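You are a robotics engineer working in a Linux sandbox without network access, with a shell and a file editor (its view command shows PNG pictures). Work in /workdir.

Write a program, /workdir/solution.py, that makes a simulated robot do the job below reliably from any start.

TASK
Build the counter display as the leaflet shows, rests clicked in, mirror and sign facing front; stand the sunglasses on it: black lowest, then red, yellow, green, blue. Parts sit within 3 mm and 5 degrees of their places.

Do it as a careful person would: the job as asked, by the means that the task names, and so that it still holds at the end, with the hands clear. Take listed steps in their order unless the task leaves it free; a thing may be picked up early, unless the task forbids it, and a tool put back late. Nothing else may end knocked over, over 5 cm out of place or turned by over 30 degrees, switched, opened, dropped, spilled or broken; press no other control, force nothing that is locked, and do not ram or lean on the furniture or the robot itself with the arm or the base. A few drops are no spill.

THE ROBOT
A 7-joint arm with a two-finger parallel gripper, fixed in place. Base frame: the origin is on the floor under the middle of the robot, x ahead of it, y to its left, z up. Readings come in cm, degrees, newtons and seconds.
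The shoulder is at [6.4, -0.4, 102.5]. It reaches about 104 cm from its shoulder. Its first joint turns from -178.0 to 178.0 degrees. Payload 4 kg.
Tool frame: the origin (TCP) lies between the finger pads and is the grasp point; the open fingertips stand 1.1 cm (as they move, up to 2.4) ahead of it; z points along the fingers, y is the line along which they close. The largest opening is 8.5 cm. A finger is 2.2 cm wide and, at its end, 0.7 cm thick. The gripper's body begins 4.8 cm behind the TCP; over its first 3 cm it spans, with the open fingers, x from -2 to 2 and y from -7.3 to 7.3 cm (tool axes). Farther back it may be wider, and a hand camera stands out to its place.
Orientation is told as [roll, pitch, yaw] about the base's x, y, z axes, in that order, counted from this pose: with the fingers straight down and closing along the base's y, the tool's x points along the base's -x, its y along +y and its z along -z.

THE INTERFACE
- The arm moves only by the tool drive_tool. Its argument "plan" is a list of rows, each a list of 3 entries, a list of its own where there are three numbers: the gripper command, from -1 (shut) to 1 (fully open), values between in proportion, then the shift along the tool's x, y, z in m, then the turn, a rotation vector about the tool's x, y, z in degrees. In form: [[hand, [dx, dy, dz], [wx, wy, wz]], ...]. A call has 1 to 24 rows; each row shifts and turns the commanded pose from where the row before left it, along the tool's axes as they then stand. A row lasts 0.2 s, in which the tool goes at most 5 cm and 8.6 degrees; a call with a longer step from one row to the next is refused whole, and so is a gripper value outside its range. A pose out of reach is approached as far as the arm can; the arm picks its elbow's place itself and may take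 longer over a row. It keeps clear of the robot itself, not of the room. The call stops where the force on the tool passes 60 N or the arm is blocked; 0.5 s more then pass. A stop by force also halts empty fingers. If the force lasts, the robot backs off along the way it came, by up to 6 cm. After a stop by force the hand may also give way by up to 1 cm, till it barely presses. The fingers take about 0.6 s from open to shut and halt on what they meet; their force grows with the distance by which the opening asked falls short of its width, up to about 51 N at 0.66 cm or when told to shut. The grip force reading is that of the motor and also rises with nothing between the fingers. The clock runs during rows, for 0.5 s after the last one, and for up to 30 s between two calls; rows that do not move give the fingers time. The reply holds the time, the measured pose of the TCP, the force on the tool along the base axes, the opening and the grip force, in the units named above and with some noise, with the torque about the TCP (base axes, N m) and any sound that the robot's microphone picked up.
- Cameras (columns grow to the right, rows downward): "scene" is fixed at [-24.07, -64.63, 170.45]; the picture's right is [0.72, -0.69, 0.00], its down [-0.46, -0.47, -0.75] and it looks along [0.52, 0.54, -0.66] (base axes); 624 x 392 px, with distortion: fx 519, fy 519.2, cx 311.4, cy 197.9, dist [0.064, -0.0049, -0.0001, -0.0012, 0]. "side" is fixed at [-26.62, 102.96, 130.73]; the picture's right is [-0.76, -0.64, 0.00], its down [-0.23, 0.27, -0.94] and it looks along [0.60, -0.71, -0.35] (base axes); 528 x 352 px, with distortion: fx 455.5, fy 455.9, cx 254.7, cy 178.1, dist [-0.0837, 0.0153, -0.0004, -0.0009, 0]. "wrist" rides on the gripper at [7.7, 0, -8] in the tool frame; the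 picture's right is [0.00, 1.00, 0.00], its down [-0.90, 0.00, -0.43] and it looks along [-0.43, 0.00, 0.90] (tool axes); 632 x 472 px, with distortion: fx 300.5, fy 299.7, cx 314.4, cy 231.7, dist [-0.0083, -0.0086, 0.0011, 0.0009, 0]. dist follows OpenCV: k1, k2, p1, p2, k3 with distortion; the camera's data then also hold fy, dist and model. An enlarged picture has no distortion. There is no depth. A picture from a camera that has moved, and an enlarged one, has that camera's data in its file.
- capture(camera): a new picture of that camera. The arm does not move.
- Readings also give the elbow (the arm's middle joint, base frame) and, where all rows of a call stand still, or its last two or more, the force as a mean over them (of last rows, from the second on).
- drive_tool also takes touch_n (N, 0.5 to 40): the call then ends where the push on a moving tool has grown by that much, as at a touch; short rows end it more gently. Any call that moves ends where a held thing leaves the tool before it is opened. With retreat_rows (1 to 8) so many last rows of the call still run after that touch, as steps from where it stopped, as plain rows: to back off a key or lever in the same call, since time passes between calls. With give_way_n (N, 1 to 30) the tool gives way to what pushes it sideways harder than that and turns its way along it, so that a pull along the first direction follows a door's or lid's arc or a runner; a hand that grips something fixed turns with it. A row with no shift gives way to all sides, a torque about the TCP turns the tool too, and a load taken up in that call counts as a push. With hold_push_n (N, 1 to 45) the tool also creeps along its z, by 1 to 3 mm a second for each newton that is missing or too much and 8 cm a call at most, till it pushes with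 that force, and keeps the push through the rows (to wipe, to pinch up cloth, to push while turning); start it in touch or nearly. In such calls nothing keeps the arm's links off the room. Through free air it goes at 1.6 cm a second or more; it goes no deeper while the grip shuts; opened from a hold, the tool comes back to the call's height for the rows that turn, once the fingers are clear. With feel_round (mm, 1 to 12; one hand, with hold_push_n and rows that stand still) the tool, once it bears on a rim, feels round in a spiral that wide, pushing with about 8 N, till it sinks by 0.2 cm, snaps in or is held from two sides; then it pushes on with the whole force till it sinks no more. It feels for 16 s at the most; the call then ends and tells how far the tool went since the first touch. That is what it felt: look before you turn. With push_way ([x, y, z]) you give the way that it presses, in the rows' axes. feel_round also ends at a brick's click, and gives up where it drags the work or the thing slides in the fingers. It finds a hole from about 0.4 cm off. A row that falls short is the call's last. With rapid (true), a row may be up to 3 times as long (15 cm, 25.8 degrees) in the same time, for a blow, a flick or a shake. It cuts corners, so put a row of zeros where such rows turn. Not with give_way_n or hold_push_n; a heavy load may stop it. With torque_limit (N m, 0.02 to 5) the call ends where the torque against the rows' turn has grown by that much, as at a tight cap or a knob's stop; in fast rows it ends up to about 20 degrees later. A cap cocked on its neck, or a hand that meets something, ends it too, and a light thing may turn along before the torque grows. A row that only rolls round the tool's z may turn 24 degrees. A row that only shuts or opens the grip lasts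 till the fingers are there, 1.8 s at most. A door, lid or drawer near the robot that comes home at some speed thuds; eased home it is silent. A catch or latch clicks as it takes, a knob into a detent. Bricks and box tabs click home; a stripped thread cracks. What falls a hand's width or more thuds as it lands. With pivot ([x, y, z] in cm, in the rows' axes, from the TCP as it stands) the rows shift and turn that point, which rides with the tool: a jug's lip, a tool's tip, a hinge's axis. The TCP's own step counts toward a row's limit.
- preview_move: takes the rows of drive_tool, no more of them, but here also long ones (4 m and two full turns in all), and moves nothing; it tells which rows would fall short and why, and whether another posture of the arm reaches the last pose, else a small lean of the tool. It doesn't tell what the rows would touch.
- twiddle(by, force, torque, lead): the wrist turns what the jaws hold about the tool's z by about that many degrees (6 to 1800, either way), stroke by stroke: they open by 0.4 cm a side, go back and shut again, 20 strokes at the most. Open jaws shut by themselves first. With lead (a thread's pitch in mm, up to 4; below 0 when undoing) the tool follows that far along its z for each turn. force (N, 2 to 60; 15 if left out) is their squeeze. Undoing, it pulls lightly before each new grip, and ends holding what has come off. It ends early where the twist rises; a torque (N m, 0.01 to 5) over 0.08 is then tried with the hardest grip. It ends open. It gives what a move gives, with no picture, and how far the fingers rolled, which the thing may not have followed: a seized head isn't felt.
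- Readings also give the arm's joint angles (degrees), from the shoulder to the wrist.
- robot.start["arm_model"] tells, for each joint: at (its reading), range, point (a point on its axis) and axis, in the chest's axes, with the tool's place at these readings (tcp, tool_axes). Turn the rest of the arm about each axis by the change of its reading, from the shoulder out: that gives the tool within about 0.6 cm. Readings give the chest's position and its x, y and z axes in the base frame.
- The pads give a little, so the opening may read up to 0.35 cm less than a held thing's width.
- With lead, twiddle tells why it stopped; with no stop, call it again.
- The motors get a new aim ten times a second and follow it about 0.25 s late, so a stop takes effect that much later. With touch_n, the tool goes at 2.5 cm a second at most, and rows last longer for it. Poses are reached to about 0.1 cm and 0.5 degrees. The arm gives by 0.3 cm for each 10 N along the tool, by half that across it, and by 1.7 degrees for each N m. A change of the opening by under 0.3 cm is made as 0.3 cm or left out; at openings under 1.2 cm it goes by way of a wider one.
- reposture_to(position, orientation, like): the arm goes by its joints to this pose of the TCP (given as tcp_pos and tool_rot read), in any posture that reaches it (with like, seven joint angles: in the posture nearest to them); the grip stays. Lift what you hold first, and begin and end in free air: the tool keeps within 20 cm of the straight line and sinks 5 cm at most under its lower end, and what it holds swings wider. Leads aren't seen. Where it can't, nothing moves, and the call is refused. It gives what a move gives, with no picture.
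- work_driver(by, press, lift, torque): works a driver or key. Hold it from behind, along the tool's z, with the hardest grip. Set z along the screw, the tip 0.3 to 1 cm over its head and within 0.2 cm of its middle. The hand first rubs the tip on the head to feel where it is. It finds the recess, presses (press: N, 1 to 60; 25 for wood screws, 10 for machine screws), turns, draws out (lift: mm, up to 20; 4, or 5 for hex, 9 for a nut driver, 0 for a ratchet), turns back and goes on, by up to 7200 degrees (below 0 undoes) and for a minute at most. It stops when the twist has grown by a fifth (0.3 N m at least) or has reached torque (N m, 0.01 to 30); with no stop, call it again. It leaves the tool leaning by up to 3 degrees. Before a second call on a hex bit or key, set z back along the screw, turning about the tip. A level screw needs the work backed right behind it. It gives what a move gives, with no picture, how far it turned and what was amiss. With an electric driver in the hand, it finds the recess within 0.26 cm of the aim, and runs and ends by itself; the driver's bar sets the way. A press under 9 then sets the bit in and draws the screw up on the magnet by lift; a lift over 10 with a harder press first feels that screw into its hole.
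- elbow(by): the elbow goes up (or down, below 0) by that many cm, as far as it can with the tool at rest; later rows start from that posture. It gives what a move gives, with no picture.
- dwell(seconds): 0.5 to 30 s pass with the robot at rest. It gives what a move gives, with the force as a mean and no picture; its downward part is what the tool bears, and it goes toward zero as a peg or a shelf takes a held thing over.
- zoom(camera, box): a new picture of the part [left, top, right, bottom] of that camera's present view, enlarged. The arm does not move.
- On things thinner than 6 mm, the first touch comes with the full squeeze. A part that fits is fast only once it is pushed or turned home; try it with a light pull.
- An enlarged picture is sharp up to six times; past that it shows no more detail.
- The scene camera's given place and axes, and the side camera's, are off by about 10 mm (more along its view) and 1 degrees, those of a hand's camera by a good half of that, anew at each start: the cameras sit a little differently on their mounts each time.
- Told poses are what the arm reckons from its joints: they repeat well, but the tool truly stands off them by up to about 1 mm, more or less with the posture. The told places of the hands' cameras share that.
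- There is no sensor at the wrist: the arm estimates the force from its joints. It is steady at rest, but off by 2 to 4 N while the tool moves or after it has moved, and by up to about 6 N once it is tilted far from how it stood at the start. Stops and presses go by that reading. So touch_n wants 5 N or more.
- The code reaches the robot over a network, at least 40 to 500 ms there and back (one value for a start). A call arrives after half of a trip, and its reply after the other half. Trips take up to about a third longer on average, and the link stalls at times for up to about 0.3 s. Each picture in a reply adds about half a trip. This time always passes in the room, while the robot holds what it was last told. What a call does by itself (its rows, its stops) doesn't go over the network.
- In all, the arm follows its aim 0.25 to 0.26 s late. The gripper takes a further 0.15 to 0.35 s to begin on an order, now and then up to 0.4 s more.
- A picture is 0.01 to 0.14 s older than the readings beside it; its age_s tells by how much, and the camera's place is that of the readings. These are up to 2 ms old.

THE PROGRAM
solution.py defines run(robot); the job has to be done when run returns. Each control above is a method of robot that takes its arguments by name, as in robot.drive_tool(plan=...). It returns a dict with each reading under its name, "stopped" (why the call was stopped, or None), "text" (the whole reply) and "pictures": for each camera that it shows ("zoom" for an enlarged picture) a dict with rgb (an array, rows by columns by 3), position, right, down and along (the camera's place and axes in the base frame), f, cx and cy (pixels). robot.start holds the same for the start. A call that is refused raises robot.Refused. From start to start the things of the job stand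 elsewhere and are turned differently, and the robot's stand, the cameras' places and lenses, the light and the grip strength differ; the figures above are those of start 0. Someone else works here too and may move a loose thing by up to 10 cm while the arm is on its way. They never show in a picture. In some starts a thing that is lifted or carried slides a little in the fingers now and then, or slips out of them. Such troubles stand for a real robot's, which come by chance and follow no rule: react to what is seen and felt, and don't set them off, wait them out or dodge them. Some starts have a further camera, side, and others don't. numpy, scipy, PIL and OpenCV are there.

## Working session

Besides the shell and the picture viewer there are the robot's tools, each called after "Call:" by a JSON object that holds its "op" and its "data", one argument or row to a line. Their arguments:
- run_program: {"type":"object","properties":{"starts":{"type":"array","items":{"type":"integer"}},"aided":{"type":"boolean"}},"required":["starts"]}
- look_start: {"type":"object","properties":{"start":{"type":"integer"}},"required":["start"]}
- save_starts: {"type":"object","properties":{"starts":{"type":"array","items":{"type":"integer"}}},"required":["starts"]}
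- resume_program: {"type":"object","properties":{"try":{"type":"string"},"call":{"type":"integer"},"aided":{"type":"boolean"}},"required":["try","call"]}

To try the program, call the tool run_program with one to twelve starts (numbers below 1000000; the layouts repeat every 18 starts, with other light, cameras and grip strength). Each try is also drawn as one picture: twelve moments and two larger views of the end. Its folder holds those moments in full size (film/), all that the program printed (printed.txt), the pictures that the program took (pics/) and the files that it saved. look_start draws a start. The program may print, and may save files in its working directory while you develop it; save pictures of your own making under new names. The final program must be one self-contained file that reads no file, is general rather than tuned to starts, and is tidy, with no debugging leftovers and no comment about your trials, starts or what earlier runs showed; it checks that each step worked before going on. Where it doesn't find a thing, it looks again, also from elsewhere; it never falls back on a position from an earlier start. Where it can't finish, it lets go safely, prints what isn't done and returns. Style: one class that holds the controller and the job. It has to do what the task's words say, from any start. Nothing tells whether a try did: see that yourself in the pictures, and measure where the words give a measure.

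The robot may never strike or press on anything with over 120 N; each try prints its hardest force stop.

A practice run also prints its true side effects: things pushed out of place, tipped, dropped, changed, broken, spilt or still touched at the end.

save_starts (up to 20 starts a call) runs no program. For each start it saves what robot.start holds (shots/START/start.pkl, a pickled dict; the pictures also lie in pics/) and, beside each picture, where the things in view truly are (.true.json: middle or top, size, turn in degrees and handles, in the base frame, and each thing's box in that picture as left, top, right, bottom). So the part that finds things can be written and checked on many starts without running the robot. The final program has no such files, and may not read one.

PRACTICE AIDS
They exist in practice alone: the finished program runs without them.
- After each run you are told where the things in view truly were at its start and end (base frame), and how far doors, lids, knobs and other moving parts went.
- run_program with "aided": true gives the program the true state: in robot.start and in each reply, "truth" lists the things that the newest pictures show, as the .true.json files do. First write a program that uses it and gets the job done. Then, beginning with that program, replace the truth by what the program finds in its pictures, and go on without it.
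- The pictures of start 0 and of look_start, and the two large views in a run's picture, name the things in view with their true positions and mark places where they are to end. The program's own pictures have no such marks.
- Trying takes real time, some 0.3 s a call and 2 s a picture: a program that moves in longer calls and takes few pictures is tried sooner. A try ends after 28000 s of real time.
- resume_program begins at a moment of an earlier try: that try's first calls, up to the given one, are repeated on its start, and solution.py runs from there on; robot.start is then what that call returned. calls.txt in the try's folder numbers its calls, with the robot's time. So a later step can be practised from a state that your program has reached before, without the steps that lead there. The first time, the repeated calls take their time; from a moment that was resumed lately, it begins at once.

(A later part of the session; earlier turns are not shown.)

```bash
cd /workdir && sed -n 1,440p src/e_job.py
```

```text
    def look_from(self, target, extent, distance, heading, lean, earlier=()):
        """Takes the camera to a free place at this distance from a point, with about this lean of
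        the tool but not that of an earlier view, and pictures a box of this half size round the point."""
        sight = np.radians(7)
        spot = self.wrist_seat[:3, 3] + distance * np.array([-np.sin(sight), 0, np.cos(sight)])
        changes = sorted(itertools.product(range(-40, 41, 5), repeat=2), key=np.linalg.norm)
        poses = np.array([turn("x", lean[0] + a) @ turn("y", lean[1] + b) @ turn("z", heading) @ DOWN
                          for a, b in changes])
        poses[:, :3, 3] = target - poses[:, :3, :3] @ spot
        merit = np.minimum(self.posture(poses)[0], 1) + self.gaps(poses, 3)
        for view in earlier:
            merit -= 0.3 * ((poses @ self.wrist_seat)[:, :3, 2] @ view.told[:3, 2] > np.cos(np.radians(20)))
        self.travel(poses[np.argmax(merit.round(1))])
        return self.look(target + CORNERS[:, :3] * extent)

    def look_round(self, spot, extent, distance):
        """Pictures of a spot from three sides."""
        heading, views = 90 * round(attitude(self.aim)[1] / 90), []
        for lean in ((22, -5), (0, -32), (-22, -5)):
            views.append(self.look_from(spot, extent, distance, heading, lean, views))
        return views

    def overview(self):
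        """Pictures of the whole tray, each zone from two sides."""
        zones = (((-2, -31, 1), (19, 12, 2), 36, -270, (-8, 5)), ((0, 0, 2), (16, 12, 1), 40, -270, (-15, -10)),
                 ((-2, -31, 1), (19, 12, 2), 36, -180, (5, -22)), ((-2, 29, 1), (19, 13, 1), 36, -180, (0, -25)),
                 ((-3, 29, 1), (20, 13, 1), 36, -90, (8, 12)), ((0, 0, 2), (16, 12, 1), 40, -90, (15, -10)))
        return [self.look_from(apply(self.tray.pose, target), *rest) for target, *rest in zones]

    def outline(self, thing, pose):
        return (pose @ thing.shape.solids @ CORNERS.T)[:, :3].swapaxes(1, 2).reshape(-1, 3)

    def look_at(self, part, *poses, margin=1.5, camera=None):
        """A picture enlarged to the part at these poses."""
        return self.look(np.concatenate([self.outline(part, pose) for pose in poses]), margin, camera)

    def steadied(self, view, play, reach, *without):
        """Corrects a fixed camera's pose by the things whose places are known. Gives the fit."""
        shapes = [moved(thing.shape, thing.pose) for thing in self.things(self.held, *without)]
        cover = np.concatenate([self.room] + [self.pose_of(thing) @ thing.shape.solids for thing in without])
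        found = fit([view], shapes, np.eye(4), stiffness(play, view.pose), cover, reach)
        view.pose = inverse(found.pose) @ view.pose
        return found

    def far_views(self, part, *poses):
        """Pictures of a part from those fixed cameras that can make out its surroundings."""
        views = [self.look_at(part, *poses, margin=5, camera=camera) for camera in self.cameras.values()]
        fits = [self.steadied(view, (0.15, 0.15, 0.1, 0.01, 0.01, 0.05), 0.4, part) for view in views]
        return [view for view, found in zip(views, fits) if found.support > 0.3 and found.count > 100]

    # ------------------------------------------------------------------------ the survey

    def set_kit(self, base, tray):
        """Takes over the poses of the base and the tray, with the parts in their holders."""
        self.base.pose, self.tray.pose = levelled(base), levelled(tray)
        self.room = self.tray.pose @ SURROUNDINGS
        for name, known in KINDS.items():
            for part, home in zip([part for part in self.parts if part.name == name], known.homes):
                part.pose = self.tray.pose @ home

    def find_base(self):
        """Looks for the base from high up, from one place after another. Gives the view."""
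        height = self.shoulder[2] + 10
        self.straighten()
        for x, y in ((52, 10), (52, -12), (52, 32), (62, 10), (42, 20)):
            self.travel(self.eased(shift(x, y, height) @ turn("z", -180) @ turn("y", 20) @ DOWN))
            view = self.look()
            prior = stiffness([3, 3, 3, 0.3, 0.3, 5])
            fits = [fit([view], [BASE], guess, prior, self.room, 1.5)
                    for guess in base_guesses(view)]
            best = max(fits, key=lambda found: found.support, default=None)
            if best and best.support > 0.5:
                self.set_kit(best.pose, best.pose)
                return view
        return None

    def learn_colour(self, views):
        """Notes how the tray's wood looks to the camera of these views."""
        grid = apply(self.tray.pose, list(itertools.product(range(-16, 16), range(-39, 40), [0])))
        colours = np.concatenate([colours_at(view, grid[visible(view, grid, self.solids())]) for view in views])
        views[0].camera.wood = np.median(tones(colours), axis=0) if len(colours) > 100 else None

    def align(self, views, things, reaches, rise, tries=1):
        """Finds the true seat of the hand's camera together with the pose of the kit, from several
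        first guesses if asked. Gives the share of the edges that is borne out."""
        frame, cover = self.base.pose, self.solids(*things)
        shapes = [moved(thing.shape, inverse(frame) @ thing.pose) for thing in things]
        draws = np.r_[np.zeros((1, 3)), np.random.default_rng(0).normal(0, 0.9, (tries - 1, 3))]
        results = [calibrate(views, shapes, shift(*draw) @ frame, cover, self.wrist.mount, reaches, rise)
                   for draw in draws]
        pose, self.wrist.mount, support = max(results, key=lambda result: result[2])
        for view in views:
            view.pose = view.told @ self.wrist.mount
        self.set_kit(pose, pose @ inverse(frame) @ self.tray.pose)
        return support

    def feel_base(self):
        """Takes the kit's height from a light touch of the shut fingertips on the base."""
        self.opening = 0.0
        spot = self.base.pose @ BASE_SEAT @ shift(-4, 0, tip_ahead(0)) @ turn("z", -90) @ DOWN
        self.travel(shift(0, 0, 2.5) @ spot)
        for _ in range(4):
            height = self.tool[2, 3]
            self.follow([shift(0, 0, -2.5) @ spot], pace=0.4, touch_n=7)
            if height - self.tool[2, 3] < 0.15:
                break
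        rise = shift(0, 0, self.tool[2, 3] - spot[2, 3])
        self.set_kit(rise @ self.base.pose, rise @ self.tray.pose)
        self.lift(4)

    def set_up_camera(self, camera):
        """Finds a fixed camera's true pose. Tells whether the camera can be used."""
        view = self.look(self.outline(self.tray, self.tray.pose), 4, camera)
        self.learn_colour([view])
        if camera.wood is None:
            return False
        angles = np.radians(np.arange(-3.5, 3.6, 0.35))
        pans = [spin((tilt, pan, 0)) for tilt, pan in itertools.product(angles, repeat=2)]
        view.pose = view.told @ pans[np.argmax(agreement(view, pans, self.things(), self.solids))]
        for reach in (1.5, 0.7):
            found = self.steadied(view, (1, 1, 1.5, 0.5, 0.5, 1), reach)
            self.learn_colour([view])
        camera.mount = inverse(view.told) @ view.pose
        return found.support > 0.3 and camera.wood is not None

    def survey(self):
        """Finds the kit, learns its colour and the cameras' true poses, and finds the parts.
        Tells whether the pictures agree with all that."""
        self.wrist.mount, self.wrist.wood = np.eye(4), None
        first = self.find_base()
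        if first is None:
            return False
        views, sides = self.overview() + [first], self.parts[:2]
        for tries in (8, 1):
            self.learn_colour(views)
            self.align(views, [self.base, self.tray] + sides, (2.0, 1.2, 0.6, 0.3), 3, tries)
        self.feel_base()
        self.align(views, [self.base], (0.6, 0.3), 0.003)
        play = stiffness((1, 1, 0.01, 0.01, 0.01, 2))
        self.set_kit(self.base.pose, fit(views, [TRAY], self.tray.pose, play, self.solids(self.tray), 1.0).pose)
        support = self.align(views, [self.base, self.tray], (0.3, 0.15, 0.1), 0.003)
        self.take_stock(views[:-1], 0.33)
        self.lift(18)
        if support < 0.45 or sum(part.pose is None for part in self.parts) > 4:
            return False
        self.cameras = {name: camera for name, camera in self.cameras.items() if self.set_up_camera(camera)}
        return True

    # ------------------------------------------------------------------------ keeping track

    def sighting(self, views, part, pose, play, reach=0.5):
        """Fits a part to the pictures near a pose; play counts along level axes."""
        prior, solids = level_stiffness(play, part.shape, pose), self.solids(part)
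        return best_of(fit(views, [part.shape], pose, prior, solids, distance) for distance in (reach, 0.2))

    def borne_out(self, part, found, least=0.33):
        return found.support > least and found.weakest > part.kind.sure * found.support and found.count >= 30

    def refit(self, views, part, pose, reach=0.5):
        """Fits a part that stands or lies near a pose. A shelf may be the other way round."""
        tilt = 1.5 if part.name in ("glasses", "mirror", "sign") else 0.5
        ways = 1 if part.name != "shelf" else 2 if pose[2, 2] > 0.995 else 4
        return max((self.sighting(views, part, guess, (0.4, 0.4, 0.08, 0.5, tilt, 3), reach)
                    for guess in flipped(part.shape, pose)[:ways]), key=evidence)

    def recognise(self, views, part, poses, reach=0.5, least=0.33):
        """Takes the part to be near one of these poses if the pictures bear that out."""
        finds = [self.refit(views, part, pose, reach) for pose in poses]
        finds = [found for found in finds if self.borne_out(part, found, least)]
        if finds:
            part.pose = best_of(finds).pose
        return bool(finds)

    def in_view(self, views, part, pose):
        """Tells whether the pictures would show most of the part at this pose, and large enough."""
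        points, solids = np.concatenate([apply(pose @ box, INNER) for box in part.shape.solids]), self.solids(part)
        edges = sum(len(found.points) for found in gather(views, [part.shape], pose, solids, 0.1))
        return edges >= 45 and np.any([visible(view, points, solids) for view in views], 0).mean() > 0.65

    def free_homes(self, part):
        others = [other.pose for other in self.parts
                  if other.name == part.name and other.pose is not None and other is not self.held]
        homes = [self.tray.pose @ home for home in part.kind.homes]
        return [home for home in homes if all(difference(home, pose)[0] > 1 for pose in others)]

    def lose(self, part):
        """Notes that it is no longer known where a part is."""
        self.doubt = self.outline(part, self.pose_of(part)).mean(0)
        self.built.pop(part.place, None)
        part.last, part.pose, part.place, part.failed = self.pose_of(part), None, None, []
        if part is self.held:
            self.held = None

    def take_stock(self, views, least=0.42):
        """Checks where the loose parts are. Those that are not there are looked for in the free
        holders, where this share of their edges has to show, and then all over the pictures."""
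        loose = [part for part in self.parts if part.place is None and part is not self.held]
        for part in [part for part in loose if part.pose is not None and self.in_view(views, part, part.pose)
                     and not self.recognise(views, part, [part.pose], least=0.4)]:
            self.lose(part)
        for part in loose:
            if part.pose is None:
                self.recognise(views, part, self.free_homes(part), least=least)
        for sort in dict.fromkeys((part.name, part.colour) for part in loose):
            missing = [part for part in loose if (part.name, part.colour) == sort and part.pose is None]
            if missing:
                self.search(views, missing)
        self.doubt = None

    def find_parts(self, views):
        """Takes stock, and looks closely at what may be a part that has fallen or leans.
        Tells whether all parts are found."""
        for part in self.parts:
            part.hunch = None
        self.track_group(views, self.things(self.held))
        self.take_stock(views)
        for part in [part for part in self.parts if part.hunch is not None]:
            part.pose = None
            self.search(self.look_round(self.outline(part, part.hunch).mean(0), (9, 9, 4), 24), [part])
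        return all(part.pose is not None for part in self.parts)

    def clear_doubt(self):
        """Looks round the place where something has gone amiss, and then all over the tray and
        the display if need be."""
        spot = np.r_[self.doubt[:2], self.tray.pose[2, 3] + 2]
        self.lift(5)
        views = self.look_round(spot, (14, 17, 2), 32)
        if not self.find_parts(views):
            self.find_parts(views + self.overview())
        if self.built and abs(apply(inverse(self.base.pose), spot)[1]) < 18:
            self.inspect()

    def leaning(self, views, part, poses):
        """Fits of a part that may lean any way, from these first guesses."""
        return [self.sighting(views, part, pose, (0.6, 0.6, 0.6, 6, 6, 6), 0.8) for pose in poses]

    def improved(self, views, part, found):
        """A fit, or a clearly better one with the part raised, tilted, rolled or turned over."""
        shape = part.shape
        for _ in range(3):
            ways = flipped(shape, found.pose)
            poses = [shift(0, 0, 0.4) @ found.pose @ about(shape.pivot, turn(axis, angle))
                     for axis in "xyz" for angle in (-18, 18)]
            poses += [pose @ about(shape.spine, turn("y", angle)) for pose in ways[:2] for angle in (-80, -45, 45, 80)]
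            best = max(self.leaning(views, part, poses + ways), key=evidence)
            if evidence(best) < evidence(found) + 0.05 * found.count:
                break
            found = best
        return found

    def search(self, views, missing):
        """Looks for parts of one sort that lie flat on the tray or the base and, unless they show
        beyond doubt, for those that lean. The likeliest pose of those is kept as a hunch."""
        part, shape, tried = missing[0], missing[0].shape, np.zeros((0, 4, 4))
        views = [unexplained(view, self.things(self.held), self.solids()) for view in views]
        finds = [] if part.hunch is None else self.leaning(views, part, flipped(shape, part.hunch))
        for floor, below in ((self.tray.pose, [self.tray]), (self.base.pose @ BASE_SEAT, [self.tray, self.base])):
            standing = self.solids(*below)[len(self.room):]
            finds += [self.sighting(views, part, guess, FLAT_PLAY, 0.6)
                      for stance in part.kind.stances
                      for guess in flat_guesses(views, floor, shape, stance, standing, len(missing) + 3)]
            if self.adopt(views, missing, finds, 0.66):
                return
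        for least in (0.6, 0.5, 0, 0):
            guesses = loose_guesses(views, self.tray.pose, shape, np.concatenate([self.solids(), tried]))
            if not len(tried):
                part.hunch = guesses[0]
            tried = np.concatenate([tried, grown(guesses[0] @ shape.solids, 0.5)])
            finds += self.leaning(views, part, [pose for guess in guesses for pose in flipped(shape, guess)])
            finds.sort(key=evidence)
            finds[-2:] = [self.improved(views, part, found) for found in finds[-2:]]
            if self.adopt(views, missing, finds, least):
                part.hunch = part.pose
                return

    def credible(self, views, part, found):
        """Tells whether a fit shows a part that isn't known yet and that rests on something."""
        others = [other.pose @ other.shape.solids for other in self.things(self.tray, self.base, self.held)
                  if other.place is None or other.name == part.name]
        filled = filling(views, part.shape, found.pose, self.solids(self.tray)[len(self.room):])
        body = (found.pose @ part.shape.solids)[None]
        return (filled > 0.45 and self.borne_out(part, found, max(1.2 - filled, 0.45))
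                and clearance(body, np.concatenate(others + [self.room]))[0] > -0.4
                and clearance(body, self.solids())[0] < 0.7)

    def adopt(self, views, missing, finds, least):
        """Takes the best finds for the missing parts, and tells whether none is missing any more."""
        for found in sorted(finds, key=evidence, reverse=True):
            if missing and found.support > least and self.credible(views, missing[-1], found):
                part = missing.pop()
                found = self.settled(views, part, self.improved(views, part, found))
                part.pose = self.right_way_round(views, part, found.pose)
        return not missing

    def settled(self, views, part, found):
        """A part that has room to lie flat where it is seen, and ground under its middle, lies flat."""
        stance = max(part.kind.stances, key=lambda stance: stance[2, :3] @ found.pose[2, :3])
        ground, solids = levelled(found.pose @ inverse(stance)), self.solids(part)
        for height in (self.tray.pose[2, 3], self.base.pose[2, 3] + BASE_HEIGHT):
            ground[:3, 3] = *apply(found.pose, centre_of(part.shape))[:2], height
            carried = hidden(*apply(ground, [(0, 0, 0.2), (0, 0, -0.3)])[:, None], solids, 0.2)[0]
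            if carried and clearance((shift(0, 0, 0.2) @ ground @ stance @ part.shape.solids)[None], solids)[0] > 0:
                flat = self.sighting(views, part, ground @ stance, FLAT_PLAY, 0.6)
                return flat if flat.support > found.support - 0.1 else found
        return found

    def right_way_round(self, views, part, pose):
        """The outlines of the sign and the mirror don't tell their fronts from their backs. They are
        taken not to have swapped ends in falling, and the sign's front is told by its colour."""
        def teal_in_front(pose):
            solids, total = np.concatenate([self.solids(part), pose @ part.shape.solids]), 0.0
            for view, side in itertools.product(views, (-1, 1)):
                points = apply(pose, list(itertools.product([0.16 * side], range(-6, 7), (0.5, 1.7, 2.9))))
                total -= side * (tint_at(view, points[visible(view, points, solids)], TINTS["teal"]) - 0.35).sum()
            return total

        if part.name not in ("sign", "mirror"):
            return pose
        last = self.tray.pose if part.last is None else part.last
        ways = flipped(part.shape, pose)[:2 if part.name == "mirror" else 4]
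        return max((way for way in ways if way[:3, 1] @ last[:3, 1] >= 0), key=teal_in_front)

    def track_group(self, views, members):
        """Fits things that stand level and move as one to the pictures. Tells whether they are seen."""
        frame = members[0].pose
        shapes = [moved(member.shape, inverse(frame) @ member.pose) for member in members]
        cover = self.solids(*members)
        near, wide = (stiffness((play, play, 0.06, 0.03, 0.03, 1.5 * play)) for play in (0.25, 1.5))
        found = fit(views, shapes, frame, near, cover, 0.5)
        if found.support < 0.62:
            finds = [found, fit(views, shapes, frame, wide, cover, 2.0)]
            finds += [fit(views, shapes, found.pose @ shift(x, y), near, cover, 0.4)
                      for x, y in ((0, 0.6), (0, -0.6), (0.6, 0), (-0.6, 0))]
            best = best_of(finds)
            found = best if best.support > found.support + 0.05 else found
        if found.support < 0.4 or found.count < 30:
            return False
        for member in members:
            member.pose = levelled(found.pose) @ inverse(frame) @ member.pose
        return True

    def track_display(self, view, hosts, without):
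        """Fits the base with all that stands on it to a picture, and then the hosts one by one."""
        if self.track_group([view], [self.base] + [part for part in self.built.values() if part is not without]):
            for host in hosts:
                found = fit([view], [host.shape], host.pose, stiffness(host.kind.slack), self.solids(host), 0.3)
                if found.support > 0.4:
                    host.pose = found.pose

    def track_held(self, views):
        """Fits the held part to the pictures: it may have slid along the pads or turned between them."""
        part, pose, solids = self.held, self.pose_of(self.held), self.solids(self.held)
        give = 3 if part.name == "glasses" else 1
        tight, loose, wide = (
            stiffness((slide, 0.06 * give, slide / 2, 0.7 * give, twisting, 0.7 * give), inverse(part.pose))
            for slide, twisting in ((0.07, 1), (0.6, 5), (1.5, 10)))
        found = fit(views, [part.shape], pose, tight, solids, 0.3)
        slid = fit(views, [part.shape], pose, loose, solids, 1.0)
        if slid.support > found.support + 0.04:
            found = slid
        if found.support < 0.4:
            far = hunt(views, part.shape, pose, wide, solids)
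            if far.support > found.support + 0.15 and self.borne_out(part, far, 0.5):
                found = far
        if found.support < 0.3 or found.count < 20:
            return False
        self.put(part, found.pose)
        return True

    # ------------------------------------------------------------------------ planning

    def hosts(self, place):
        """The parts that carry the part of this place."""
        name, number = place
        if name in ("rest", "glasses"):
            return [self.built["shelf", number]]
        return [self.built["side", side] for side in (0, 1)] if name in ("shelf", "mirror") else []

    def seat(self, place):
        """Where the part of this place belongs."""
        name, number = place
        if name == "side":
            return self.base.pose @ BASE_SEAT @ shift(0.9, (8.2, -8.2)[number], -1.1)
        if name == "sign":
            return self.base.pose @ BASE_SEAT @ shift(-13.4, 0, -1.1)
        if name in ("rest", "glasses"):
            return self.hosts(place)[0].pose @ shift(-0.1 if name == "rest" else -0.55, 0, 0.9)
        point = (12, 0, 14.8) if name == "mirror" else (STEP_RUN * number - 10.6, 0, STEP_RISE * number + 2.7)
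        left, right = (apply(side.pose, point) for side in self.hosts(place))
        return shift(*(left + right) / 2) @ turn("z", np.degrees(np.arctan2(*(left - right)[:2] * (-1, 1))))

    def tool_for(self, part, grip, tilt, placing):
        """The tool's pose in the part's frame. A part that is set in tilts with the hand; one that
        is taken tilts as far as its holder lets it, and the pads make up the rest."""
        if placing:
            return about((0, 0, part.kind.nose), turn("y", -tilt)) @ grip.pose
        play = min(tilt, part.kind.play)
        return turn("y", -play) @ about(grip.contact, turn("y", play - tilt)) @ grip.pose

    def righted(self, grip, tilt):
        """Where a tilted hand, with the grip loosened, has pushed the part upright."""
        return shift(0.2 * (tilt > 3)) @ about(grip.contact, turn("y", -tilt)) @ grip.pose

    def access(self, part, pose, tilts=(0,), placing=False):
        """For each grip of the part at this pose: what it costs to have the hand there
        (infinite where it can't be), and the tilt to use."""
        known, obstacles = part.kind, self.solids(part)
        choices = list(itertools.product(known.grips, tilts))
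        tools = pose @ np.array([self.tool_for(part, *choice, placing) for choice in choices])
        pushed = placing and part.name == "mirror"
        last = pose @ np.array([self.righted(*choice) for choice in choices]) if pushed else tools
        rise = known.entry + 0.5 if placing else known.lift
        poses = np.stack([tools, shift(0, 0, rise) @ tools, last, last @ shift(0, 0, -2)], 1)
        room, _, roll = (value.reshape(-1, 4) for value in self.posture(poses.reshape(-1, 4, 4)))
        costs = (np.tile(np.subtract(tilts, tilts[0]), len(known.grips)) ** 2 / (30 if placing else 12)
                 + np.maximum(1 - room[:, :2].min(1), 0) + np.maximum(np.abs(roll[:, 0]) - 160, 0) / 8)
        costs[(room[:, :2].min(1) < 0) | (tools[:, 2, 2] > 0.02)] = np.inf
        costs += 40 * np.maximum(tools[:, 2, 2] + 0.2, 0)
        wrists = tools[:, :2, 3] - (self.hand_length + 5) * tools[:, :2, 2] - self.shoulder[:2]
        costs += np.maximum(30 - np.linalg.norm(wrists, axis=1), 0) / 2
        sizes = np.array([(grip.width, grip.play if placing else grip.spread) for grip, _ in choices])
        for width, extra in np.unique(sizes, axis=0):
            chosen = (sizes == (width, extra)).all(1) & np.isfinite(costs)
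            if chosen.any():
                bodies = poses[chosen].reshape(-1, 1, 4, 4) @ hand_boxes(width + extra)
                fingers, rest = (clearance(body, obstacles, 0.8).reshape(-1, 4).min(1)
                                 for body in (bodies[:, :4], bodies[:, 4:]))
                shut = clearance(tools[chosen, None] @ hand_boxes(width)[:4], obstacles, 0.8)
                tight = 15 * np.maximum(0.25 - np.minimum(fingers, shut + 0.1), 0) + 25 * (0.8 - rest) ** 2
                costs[chosen] += np.where((fingers < 0.03) | (rest < 0.15) | (shut < 0.02), np.inf, tight)
        costs = costs.reshape(len(known.grips), -1)
        return costs.min(1), np.array(tilts)[costs.argmin(1)]

    def stages(self, part):
        """Ways to set a part down to grip it anew: the pose in which it is let go, and the one in
        which it ends. It can go into a holder, onto a free spot or over the end of a ledge; a shelf
        can also be let go on a slant, to drop upright."""
        known, solids = part.kind, self.solids(part)
        obstacles = solids[solids[:, 2, 3] + np.abs(solids[:, 2, :3]).sum(1) > self.tray.pose[2, 3] + 0.2]
        middle = (0.6 * (part.name == "side"), 0, 0)
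```

```bash
cd /workdir && sed -n 440,873p src/e_job.py
```

```text
        middle = (0.6 * (part.name == "side"), 0, 0)
        poses = [home @ about(middle, turn("z", flip)) for home in self.free_homes(part)
                 for flip in ((0, 180) if part.name in ("rest", "side") else (0,))]
        for ledge, flip, stance in itertools.product(LEDGES, (0, 180), known.stances):
            pose = self.tray.pose @ ledge @ turn("z", flip) @ stance
            if part.name != "rest" and clearance((shift(0, 0, 0.3) @ pose @ part.shape.solids)[None], obstacles)[0] > 0:
                poses.append(pose)
        spots = [self.tray.pose @ shift(x, y, 0) for x in range(-15, 10, 3) for y in (25, 29, 33)]
        spots.sort(key=lambda spot: difference(spot, self.tray.pose @ shift(-3, 29))[0])
        drops = []
        for yaw, stance in itertools.product(range(0, 360, 45), known.stances):
            lying = np.array(spots) @ turn("z", yaw) @ stance
            gaps = clearance(lying[:, None] @ part.shape.solids, obstacles, 4.0)
            if gaps.max() > 0.5:
                pose = lying[np.argmax(gaps.round(1))]
                drops.append((shift(0, 0, 0.25) @ pose, pose))
                if part.name == "shelf" and stance[2, 2] > 0.9:
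                    drops += [(pose @ about((1.5 * side, 0, 0), turn("y", 50 * side)), pose) for side in (-1, 1)]
        return [(pose, pose) for pose in poses] + drops

    def blocked(self, place, part):
        """Tells whether another loose part lies where this one is to go."""
        body = shift(0, 0, 0.5) @ self.seat(place) @ part.shape.solids
        return any(clearance(body[None], other.pose @ other.shape.solids)[0] < -0.1
                   for other in self.things(self.tray, self.base, part) if other.place is None)

    def plan(self, part, place, staged):
        """The first move of the cheapest way to bring a part to its place, or None."""
        known = part.kind
        own = np.array([grip.cost + 6 * sum(grip is other for other in part.failed) for grip in known.grips])
        taking, pick_tilts = self.access(part, part.pose, known.pick_tilts if part.pose[2, 2] > 0.9 else (0,))
        placing, place_tilts = self.access(part, self.seat(place), known.place_tilts, True)
        if self.blocked(place, part):
            placing += np.inf
        stages = self.stages(part) if staged else []
        setting = np.array([placing + [0 if grip.final else 25 for grip in known.grips]]
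                           + [self.access(part, pose, placing=True)[0] for pose, _ in stages])
        onward = np.r_[0, np.full(len(stages), np.inf)]
        if stages:
            retaking = np.array([self.access(part, pose)[0] for _, pose in stages])
            for _ in range(3):
                onward[1:] = ((own + retaking[:, None] + setting).min(2) + 12 + onward).min(1)
        totals = own + taking + setting + onward[:, None]
        index, grip = np.unravel_index(np.argmin(totals), totals.shape)
        if not np.isfinite(totals[index, grip]):
            return None
        move = Record(part=part, grip=known.grips[grip], cost=totals[index, grip], pick_tilt=pick_tilts[grip],
                      place=place, place_tilt=place_tilts[grip])
        if index:
            move.place, move.place_tilt, (move.stage, move.outcome) = None, 0, stages[index - 1]
        return move

    def in_the_way(self, part):
        """Tells whether a part reaches into the room that the display takes."""
        room = self.base.pose @ boxes((-14.5, 14.5, -10, 10, 0, 30))
        return clearance((part.pose @ part.shape.solids)[None], room)[0] < 0

    def improvise(self, part):
        """Adds to the usual grips some that can take the part where it lies."""
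        usual = KINDS[part.name]
        downward = [grip for grip in usual.grips if (part.pose @ grip.pose)[2, 2] < 0]
        part.kind = altered(usual, grips=varied(downward or usual.grips, usual.shape, self.random))
        costs = self.access(part, part.pose)[0]
        part.kind.grips = usual.grips + [part.kind.grips[index] for index in np.argsort(costs)[:30]]

    def choose(self, place):
        """The best next move toward filling a place: straight there if that can be done well, else by
        way of a stage. A part that has fallen onto the display comes first, since the next one might
        shut it in."""
        name, number = place
        parts = [self.built[place]] if place in self.built else [
            part for part in self.parts if part.name == name and part.place is None
            and part.pose is not None and part.colour in (None, GLASSES_ORDER[number])]
        fallen = [part for part in parts if self.in_the_way(part)]
        for group, way in itertools.product((fallen, parts), ("straight", "staged", "improvised")):
            for part in group if way == "improvised" else ():
                self.improvise(part)
            moves = [move for move in (self.plan(part, place, way != "straight") for part in group) if move]
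            best = min(moves, key=lambda move: move.cost, default=None)
            if best and (way != "straight" or best.grip.final):
                return best
        return None

    # ------------------------------------------------------------------------ handling

    def approach(self, move):
        """Brings the open fingers round the part, as long as it is seen to be where it was. A hand
        that closes upward would see the part edge on, so it looks from higher up."""
        part, grip, expected = move.part, move.grip, move.part.pose
        hold = self.tool_for(part, grip, move.pick_tilt, False)
        edge_on = abs((expected @ hold)[2, 1]) > 0.8
        self.opening = grip.width + grip.spread
        if not self.travel(self.eased(shift(0, 0, 9 * edge_on) @ expected @ hold @ shift(0, 0, -5.5))):
            self.doubt = self.tool[:3, 3]
            return False
        if not self.recognise([self.look_at(part, expected)], part, [expected], 0.7):
            self.doubt = part.pose[:3, 3]
            part.failed.append(grip)
            return False
        if max(np.divide(difference(expected, part.pose), (0.6, 5))) > 1:
            return False
        goal, free = part.pose @ hold, self.force
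        if edge_on:
            self.travel(self.eased(goal @ shift(0, 0, -5.5)))
        if self.follow([self.eased(goal @ shift(0, 0, -back)) for back in (4.5, 2.5, 0)], pace=0.8, touch_n=9):
            self.settle(goal)
        self.unload(free)
        if difference(self.tool, goal)[0] < 0.45 and (edge_on or self.in_place(part)):
            return True
        self.back_off(move)
        return False

    def in_place(self, part):
        """Tells whether a part that lies free is still between the fingers."""
        if any(difference(part.pose, self.tray.pose @ home)[0] < 1 for home in part.kind.homes) or part.place:
            return True
        expected = part.pose
        return (self.recognise([self.look_at(part, expected)], part, [expected])
                and max(np.divide(difference(expected, part.pose), (0.5, 5))) < 1)

    def pick(self, move):
        """Takes the part and draws it clear. Tells whether it is in the hand."""
        part, grip = move.part, move.grip
        if not self.approach(move):
            return False
        move.origin = part.pose
        if grip.sink:
            self.follow([self.aim @ shift(0, 0, grip.sink)], pace=0.3, touch_n=6)
        self.set_opening(0.0)
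        if 0.5 * grip.width < self.width < 1.2 * grip.width + 0.15:
            self.take_over(part, grip)
            if self.draw_out(part):
                return True
        self.release(grip.width + min(grip.spread, 1.1))
        self.back_off(move)
        return False

    def draw_out(self, part):
        """Draws the held part clear of where it stood, rocking it if it sticks."""
        top = self.tool[2, 3] + part.kind.lift
        for rock in (0, 4, -8, 8, -8, 8, -8):
            raised = shift(0, 0, min(top - self.tool[2, 3], 0.5 if rock else np.inf)) @ self.aim
            self.follow([self.eased(raised @ turn("y", rock))], pace=0.5, touch_n=14)
            if self.tool[2, 3] > top - 0.4 or self.hand_empty():
                return True
        return False

    def back_off(self, move):
        """Gives up a grip that has not worked."""
        move.part.failed.append(move.grip)
        self.doubt = move.part.pose[:3, 3]
        self.withdraw()

    def hand_empty(self):
        return self.width < 0.12

    def take_over(self, part, grip):
        """Counts the part as held: flat between the pads, and along them where it was seen."""
        offset = untwist(inverse(self.tool) @ self.pose_of(part) @ grip.pose)
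        self.held, part.pose = part, twist(offset * (1, 0, 1, 0, 1, 0)) @ inverse(grip.pose)
        self.built.pop(part.place, None)
        part.place = None

    def release(self, opening):
        part = self.held
        if part:
            pose, self.held = self.pose_of(part), None
            self.put(part, pose)
        self.set_opening(opening)

    def withdraw(self):
        """Draws the open fingers back along themselves."""
        self.follow([self.eased(self.aim @ shift(0, 0, -back)) for back in (2.5, 5)], pace=0.8, touch_n=12)

    def goal_of(self, move):
        return self.seat(move.place) if move.place else move.stage

    def carry_pose(self, move, height):
        """The tool's pose with the held part at this height over its goal."""
        tilt = about((0, 0, move.part.kind.nose), turn("y", -move.place_tilt))
        return shift(0, 0, height) @ self.goal_of(move) @ tilt @ inverse(move.part.pose)

    def height_left(self, move):
        return self.tool[2, 3] - self.carry_pose(move, 0)[2, 3]

    def line_up(self, move, heights):
        """Brings the held part over its goal, by sight of both. Tells whether that has worked."""
        part = move.part
        for height in heights:
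            if self.hand_empty() or (not self.travel(self.eased(self.carry_pose(move, part.kind.entry + height)))
                                     and self.stopped):
                return False
            views = [self.look_at(part, self.pose_of(part), self.goal_of(move), margin=2 + height)]
            if move.place:
                self.track_display(views[0], self.hosts(move.place), part)
            seen = self.track_held(views + self.far_views(part, self.pose_of(part), self.goal_of(move)))
        return seen

    def hover(self, move, aside=np.eye(4)):
        """Brings the part just over its seat, or beside it. Gives the force in free air."""
        pose, free = aside @ self.carry_pose(move, move.part.kind.entry + 0.5), self.force
        if not self.follow([pose], pace=0.6, touch_n=8):
            return free
        self.settle(pose)
        return self.force

    def touch_down(self, move, aside=np.eye(4)):
        self.follow([aside @ self.carry_pose(move, -0.25)], pace=0.3, touch_n=7)

    def lower(self, move):
        """Lowers the part until it bears on something, and feels for its seat if it is not in it yet.
        Tells whether it is in, and gives the force in free air."""
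        free, caught = self.hover(move), move.part.kind.caught
        self.touch_down(move)
        if self.height_left(move) > caught and not self.hand_empty() and "snap" not in self.heard:
            self.run_rows([self.aim] * 3, hold_push_n=9, feel_round=3.5, push_way=(-self.aim[2, :3]).tolist())
        return -0.5 < self.height_left(move) < caught or "snap" in self.heard, free

    def thread(self, move):
        """Sets the mirror on the posts just behind their slots, slides it along itself until its
        notches drop over them, and draws it forward into the slots, the end farther from the hand
        first. Tells whether it is in, and gives the force in free air."""
        goal, near = self.goal_of(move), np.copysign(1, move.grip.contact[1])
        lead = about((0, 8.2 * near, 1.4), turn("x", 0.5 * near) @ turn("z", -0.3 * near))
        aside = goal @ shift(0.55) @ lead @ inverse(goal)
        free = self.hover(move, aside)
        self.touch_down(move, aside)
        if self.height_left(move) > 3.1:
            self.wipe(goal[:3, 1], [0.1] * 6 + [-0.1] * 12, 0.8)
        if self.height_left(move) > 3.1:
            return False, free
        return self.height_left(move) < 1.7 or self.wipe(goal[:3, 0], [-0.1] * 18, 0.17), free

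    def wipe(self, way, steps, enough):
        """Bears down lightly on the mirror and slides it step by step, following it down where it
        drops. Tells whether both of its ends have sunk enough."""
        def ends():
            return apply(self.pose_of(self.held), [(0, -8.2, 1.4), (0, 8.2, 1.4)])[:, 2]

        self.lift(-0.3, pace=0.3)
        start, level = ends(), self.tool[2, 3]
        for step in steps:
            self.run_rows([shift(*step * way) @ self.aim])
            while level - self.tool[2, 3] > 0.1 and (start - ends()).min() < 1.2:
                drop, level = level - self.tool[2, 3], self.tool[2, 3]
                self.lift(-drop, pace=0.3)
            if (start - ends()).min() > enough or self.hand_empty():
                return not self.hand_empty()
        return False

    def press(self, free, limit):
        """Presses down, harder and harder, until something clicks."""
        for _ in range(8):
            load = self.force[2] - free[2]
            if "snap" in self.heard or load > limit - 3:
                break
            self.lift(-min(0.6, (limit - load) / 24), pace=0.3)
        return "snap" in self.heard

    def set_upright(self, move):
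        """Loosens the grip so that the part slides home, and pushes it upright if it went in tilted."""
        part, grip, tilt = move.part, move.grip, move.place_tilt
        contact = apply(self.pose_of(part), grip.contact)
        push = apply(self.goal_of(move) @ shift(0.2), grip.contact) - contact
        self.release(grip.width + grip.play)
        if tilt > 3 and move.place == ("mirror", 0):
            self.follow([self.eased(shift(*push[:2], 0) @ self.aim)], pace=0.3, touch_n=8)
            self.follow([self.eased(shift(-0.3, 0, 2.3) @ self.aim)], pace=0.6)
        self.put(part, self.goal_of(move))

    def insert(self, move):
        """Sets the held part into its place or on its stage, and lets go of it once it is in."""
        part, self.heard = move.part, ""
        for attempt in range(6):
            if not self.line_up(move, (2.2, 0.6)[attempt % 2:]):
                if self.hand_empty():
                    return False
                self.lift(1.5, pace=0.5)
                continue
            inside, free = self.thread(move) if move.place == ("mirror", 0) else self.lower(move)
            if self.hand_empty():
                return False
            if inside:
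                if move.place and part.name == "rest":
                    part.clicked = self.press(free, 42)
                self.unload(free)
                self.set_upright(move)
                self.withdraw()
                return True
            self.unload(free)
            self.lift(part.kind.entry + 0.6 - self.height_left(move), pace=0.5)
        return False

    def put_back(self, move):
        """Sets the held part down where it was taken from."""
        move.place, move.place_tilt = None, move.pick_tilt
        move.stage = move.outcome = move.origin
        if not self.insert(move) and not self.hand_empty():
            self.follow([self.carry_pose(move, 0)], pace=0.3, touch_n=7)
            self.set_upright(move)
            self.withdraw()
        move.part.failed.append(move.grip)

    def carry_out(self, move):
        """Makes a move. Tells whether it has brought the part into a place on the display."""
        part = move.part
        if not self.pick(move):
            return False
        if not self.insert(move) and not self.hand_empty():
            self.put_back(move)
        if self.held:
            self.lose(part)
            self.set_opening(3.0)
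        elif move.place:
            self.built[move.place], part.place, part.sits = part, move.place, False
        else:
            part.pose, self.doubt = move.outcome, move.outcome[:3, 3]
        return part.place is not None

    def push_home(self, part):
        """Presses a rest that stands in its socket with the shut fingertips until it clicks."""
        tips = self.pose_of(part) @ shift(-0.5, 0, 1.9 + tip_ahead(0))
        self.opening = 0.0
        choices = [tips @ turn("z", heading) @ DOWN for heading in (180, 0)]
        goal = max(choices, key=lambda pose: self.gaps([shift(0, 0, 3) @ pose])[0])
        self.travel(shift(0, 0, 3) @ goal)
        self.heard, free = "", self.force
        self.follow([shift(0, 0, -0.3) @ goal], pace=0.4, touch_n=8)
        part.clicked = self.press(free, 54)
        self.unload(free)
        self.lift(4)

    def seated(self, place, views, thorough=False):
        """Tells whether the pictures show the part of this place in its seat; None if they don't
        show it at all."""
        part, seat = self.built[place], self.seat(place)
        finds = [self.sighting(views, part, shift(0, 0, rise) @ seat, (0.3, 0.3, 0.25, 2, 2, 2))
                 for rise in (0, 0.7 * part.kind.entry)]
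        if thorough:
            finds.append(hunt(views, part.shape, seat, level_stiffness((0.8, 0.8, 0.8, 5, 12, 5), part.shape, seat),
                              self.solids(part)))
        found = best_of(finds)
        if not self.borne_out(part, found):
            return None
        part.pose = found.pose
        middle = part.shape.edges.reshape(-1, 3).mean(0)
        distance = np.linalg.norm(apply(found.pose, middle) - apply(seat, middle))
        if distance > 0.28 or difference(found.pose, seat)[1] > 4.5:
            return False
        part.pose = fit(views, [part.shape], seat, stiffness(part.kind.slack), self.solids(part), 0.3).pose
        return True

    def check(self, place):
        """Looks at a part that has just been set in, from more sides if in doubt, and presses a rest
        that has not clicked."""
        part = self.built[place]
        view = self.look_at(part, part.pose, margin=3)
        self.track_display(view, self.hosts(place), part)
        verdict = self.seated(place, [view] + self.far_views(part, part.pose))
        if not verdict:
            points = self.outline(part, self.seat(place))
            views = self.look_round(points.mean(0), np.ptp(points, axis=0) / 2 + 2, 22)
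            verdict = self.seated(place, views + self.far_views(part, part.pose), True)
        if verdict is None:
            self.lose(part)
        elif verdict and part.name == "rest" and not part.clicked:
            self.push_home(part)
        part.sits = bool(verdict)
        return part.sits

    # ------------------------------------------------------------------------ the job

    def inspect(self):
        """Looks over the parts that stand loosely on the display: they may have been knocked since."""
        views = self.look_round(apply(self.base.pose, (0, 0, 12)), (15, 10, 12), 36)
        self.track_display(views[1], [], None)
        carriers = [host.place for place in self.built for host in self.hosts(place)]
        for place in [place for place in self.built if place[0] != "rest" and place not in carriers]:
            if not self.seated(place, views):
                self.check(place)

    def open_places(self):
        return [place for place in PLACES if place not in self.built or not self.built[place].sits]

    def fill(self):
        """Fills the open places in their order, with as many tries as it takes, within reason.
        Tells whether there is a part in each."""
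        tries = dict.fromkeys(PLACES, 12)
        while True:
            if self.twisted():
                self.straighten()
            while self.doubt is not None:
                self.clear_doubt()
            place = next((place for place in self.open_places() if tries[place] > 0 or place not in self.built), None)
            if place is None or tries[place] <= 0:
                return place is None
            move = self.choose(place)
            tries[place] -= 1 if move else 4
            if move is None:
                self.find_parts(self.overview())
            elif self.carry_out(move):
                self.check(place)

    def build(self):
        """Does the job, as far as it can be done."""
        if not any(self.survey() for _ in range(3)):
            return
        for _ in range(3):
            if not self.fill():
                return
            self.inspect()
            if not self.open_places():
                return

    def finish(self):
        """Sets down what may still be in the hand, and draws the hand clear of the work."""
        if self.held:
            self.lift(self.tray.pose[2, 3] - self.tool[2, 3], pace=0.5, touch_n=7)
            self.release(self.width + 0.85)
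            self.withdraw()
        if self.tray.pose is not None:
            self.travel(self.eased(self.tray.pose @ shift(-8, 0, 40) @ turn("z", attitude(self.aim)[1]) @ DOWN))


def run(robot):
    builder = DisplayBuilder(robot)
    try:
        builder.build()
    except robot.Refused as refusal:
        print("The robot refused a move:", refusal)
    builder.finish()
    undone = builder.open_places()
    if undone:
        print("Not done:", ", ".join(f"{name} {number + 1}" for name, number in undone))
```

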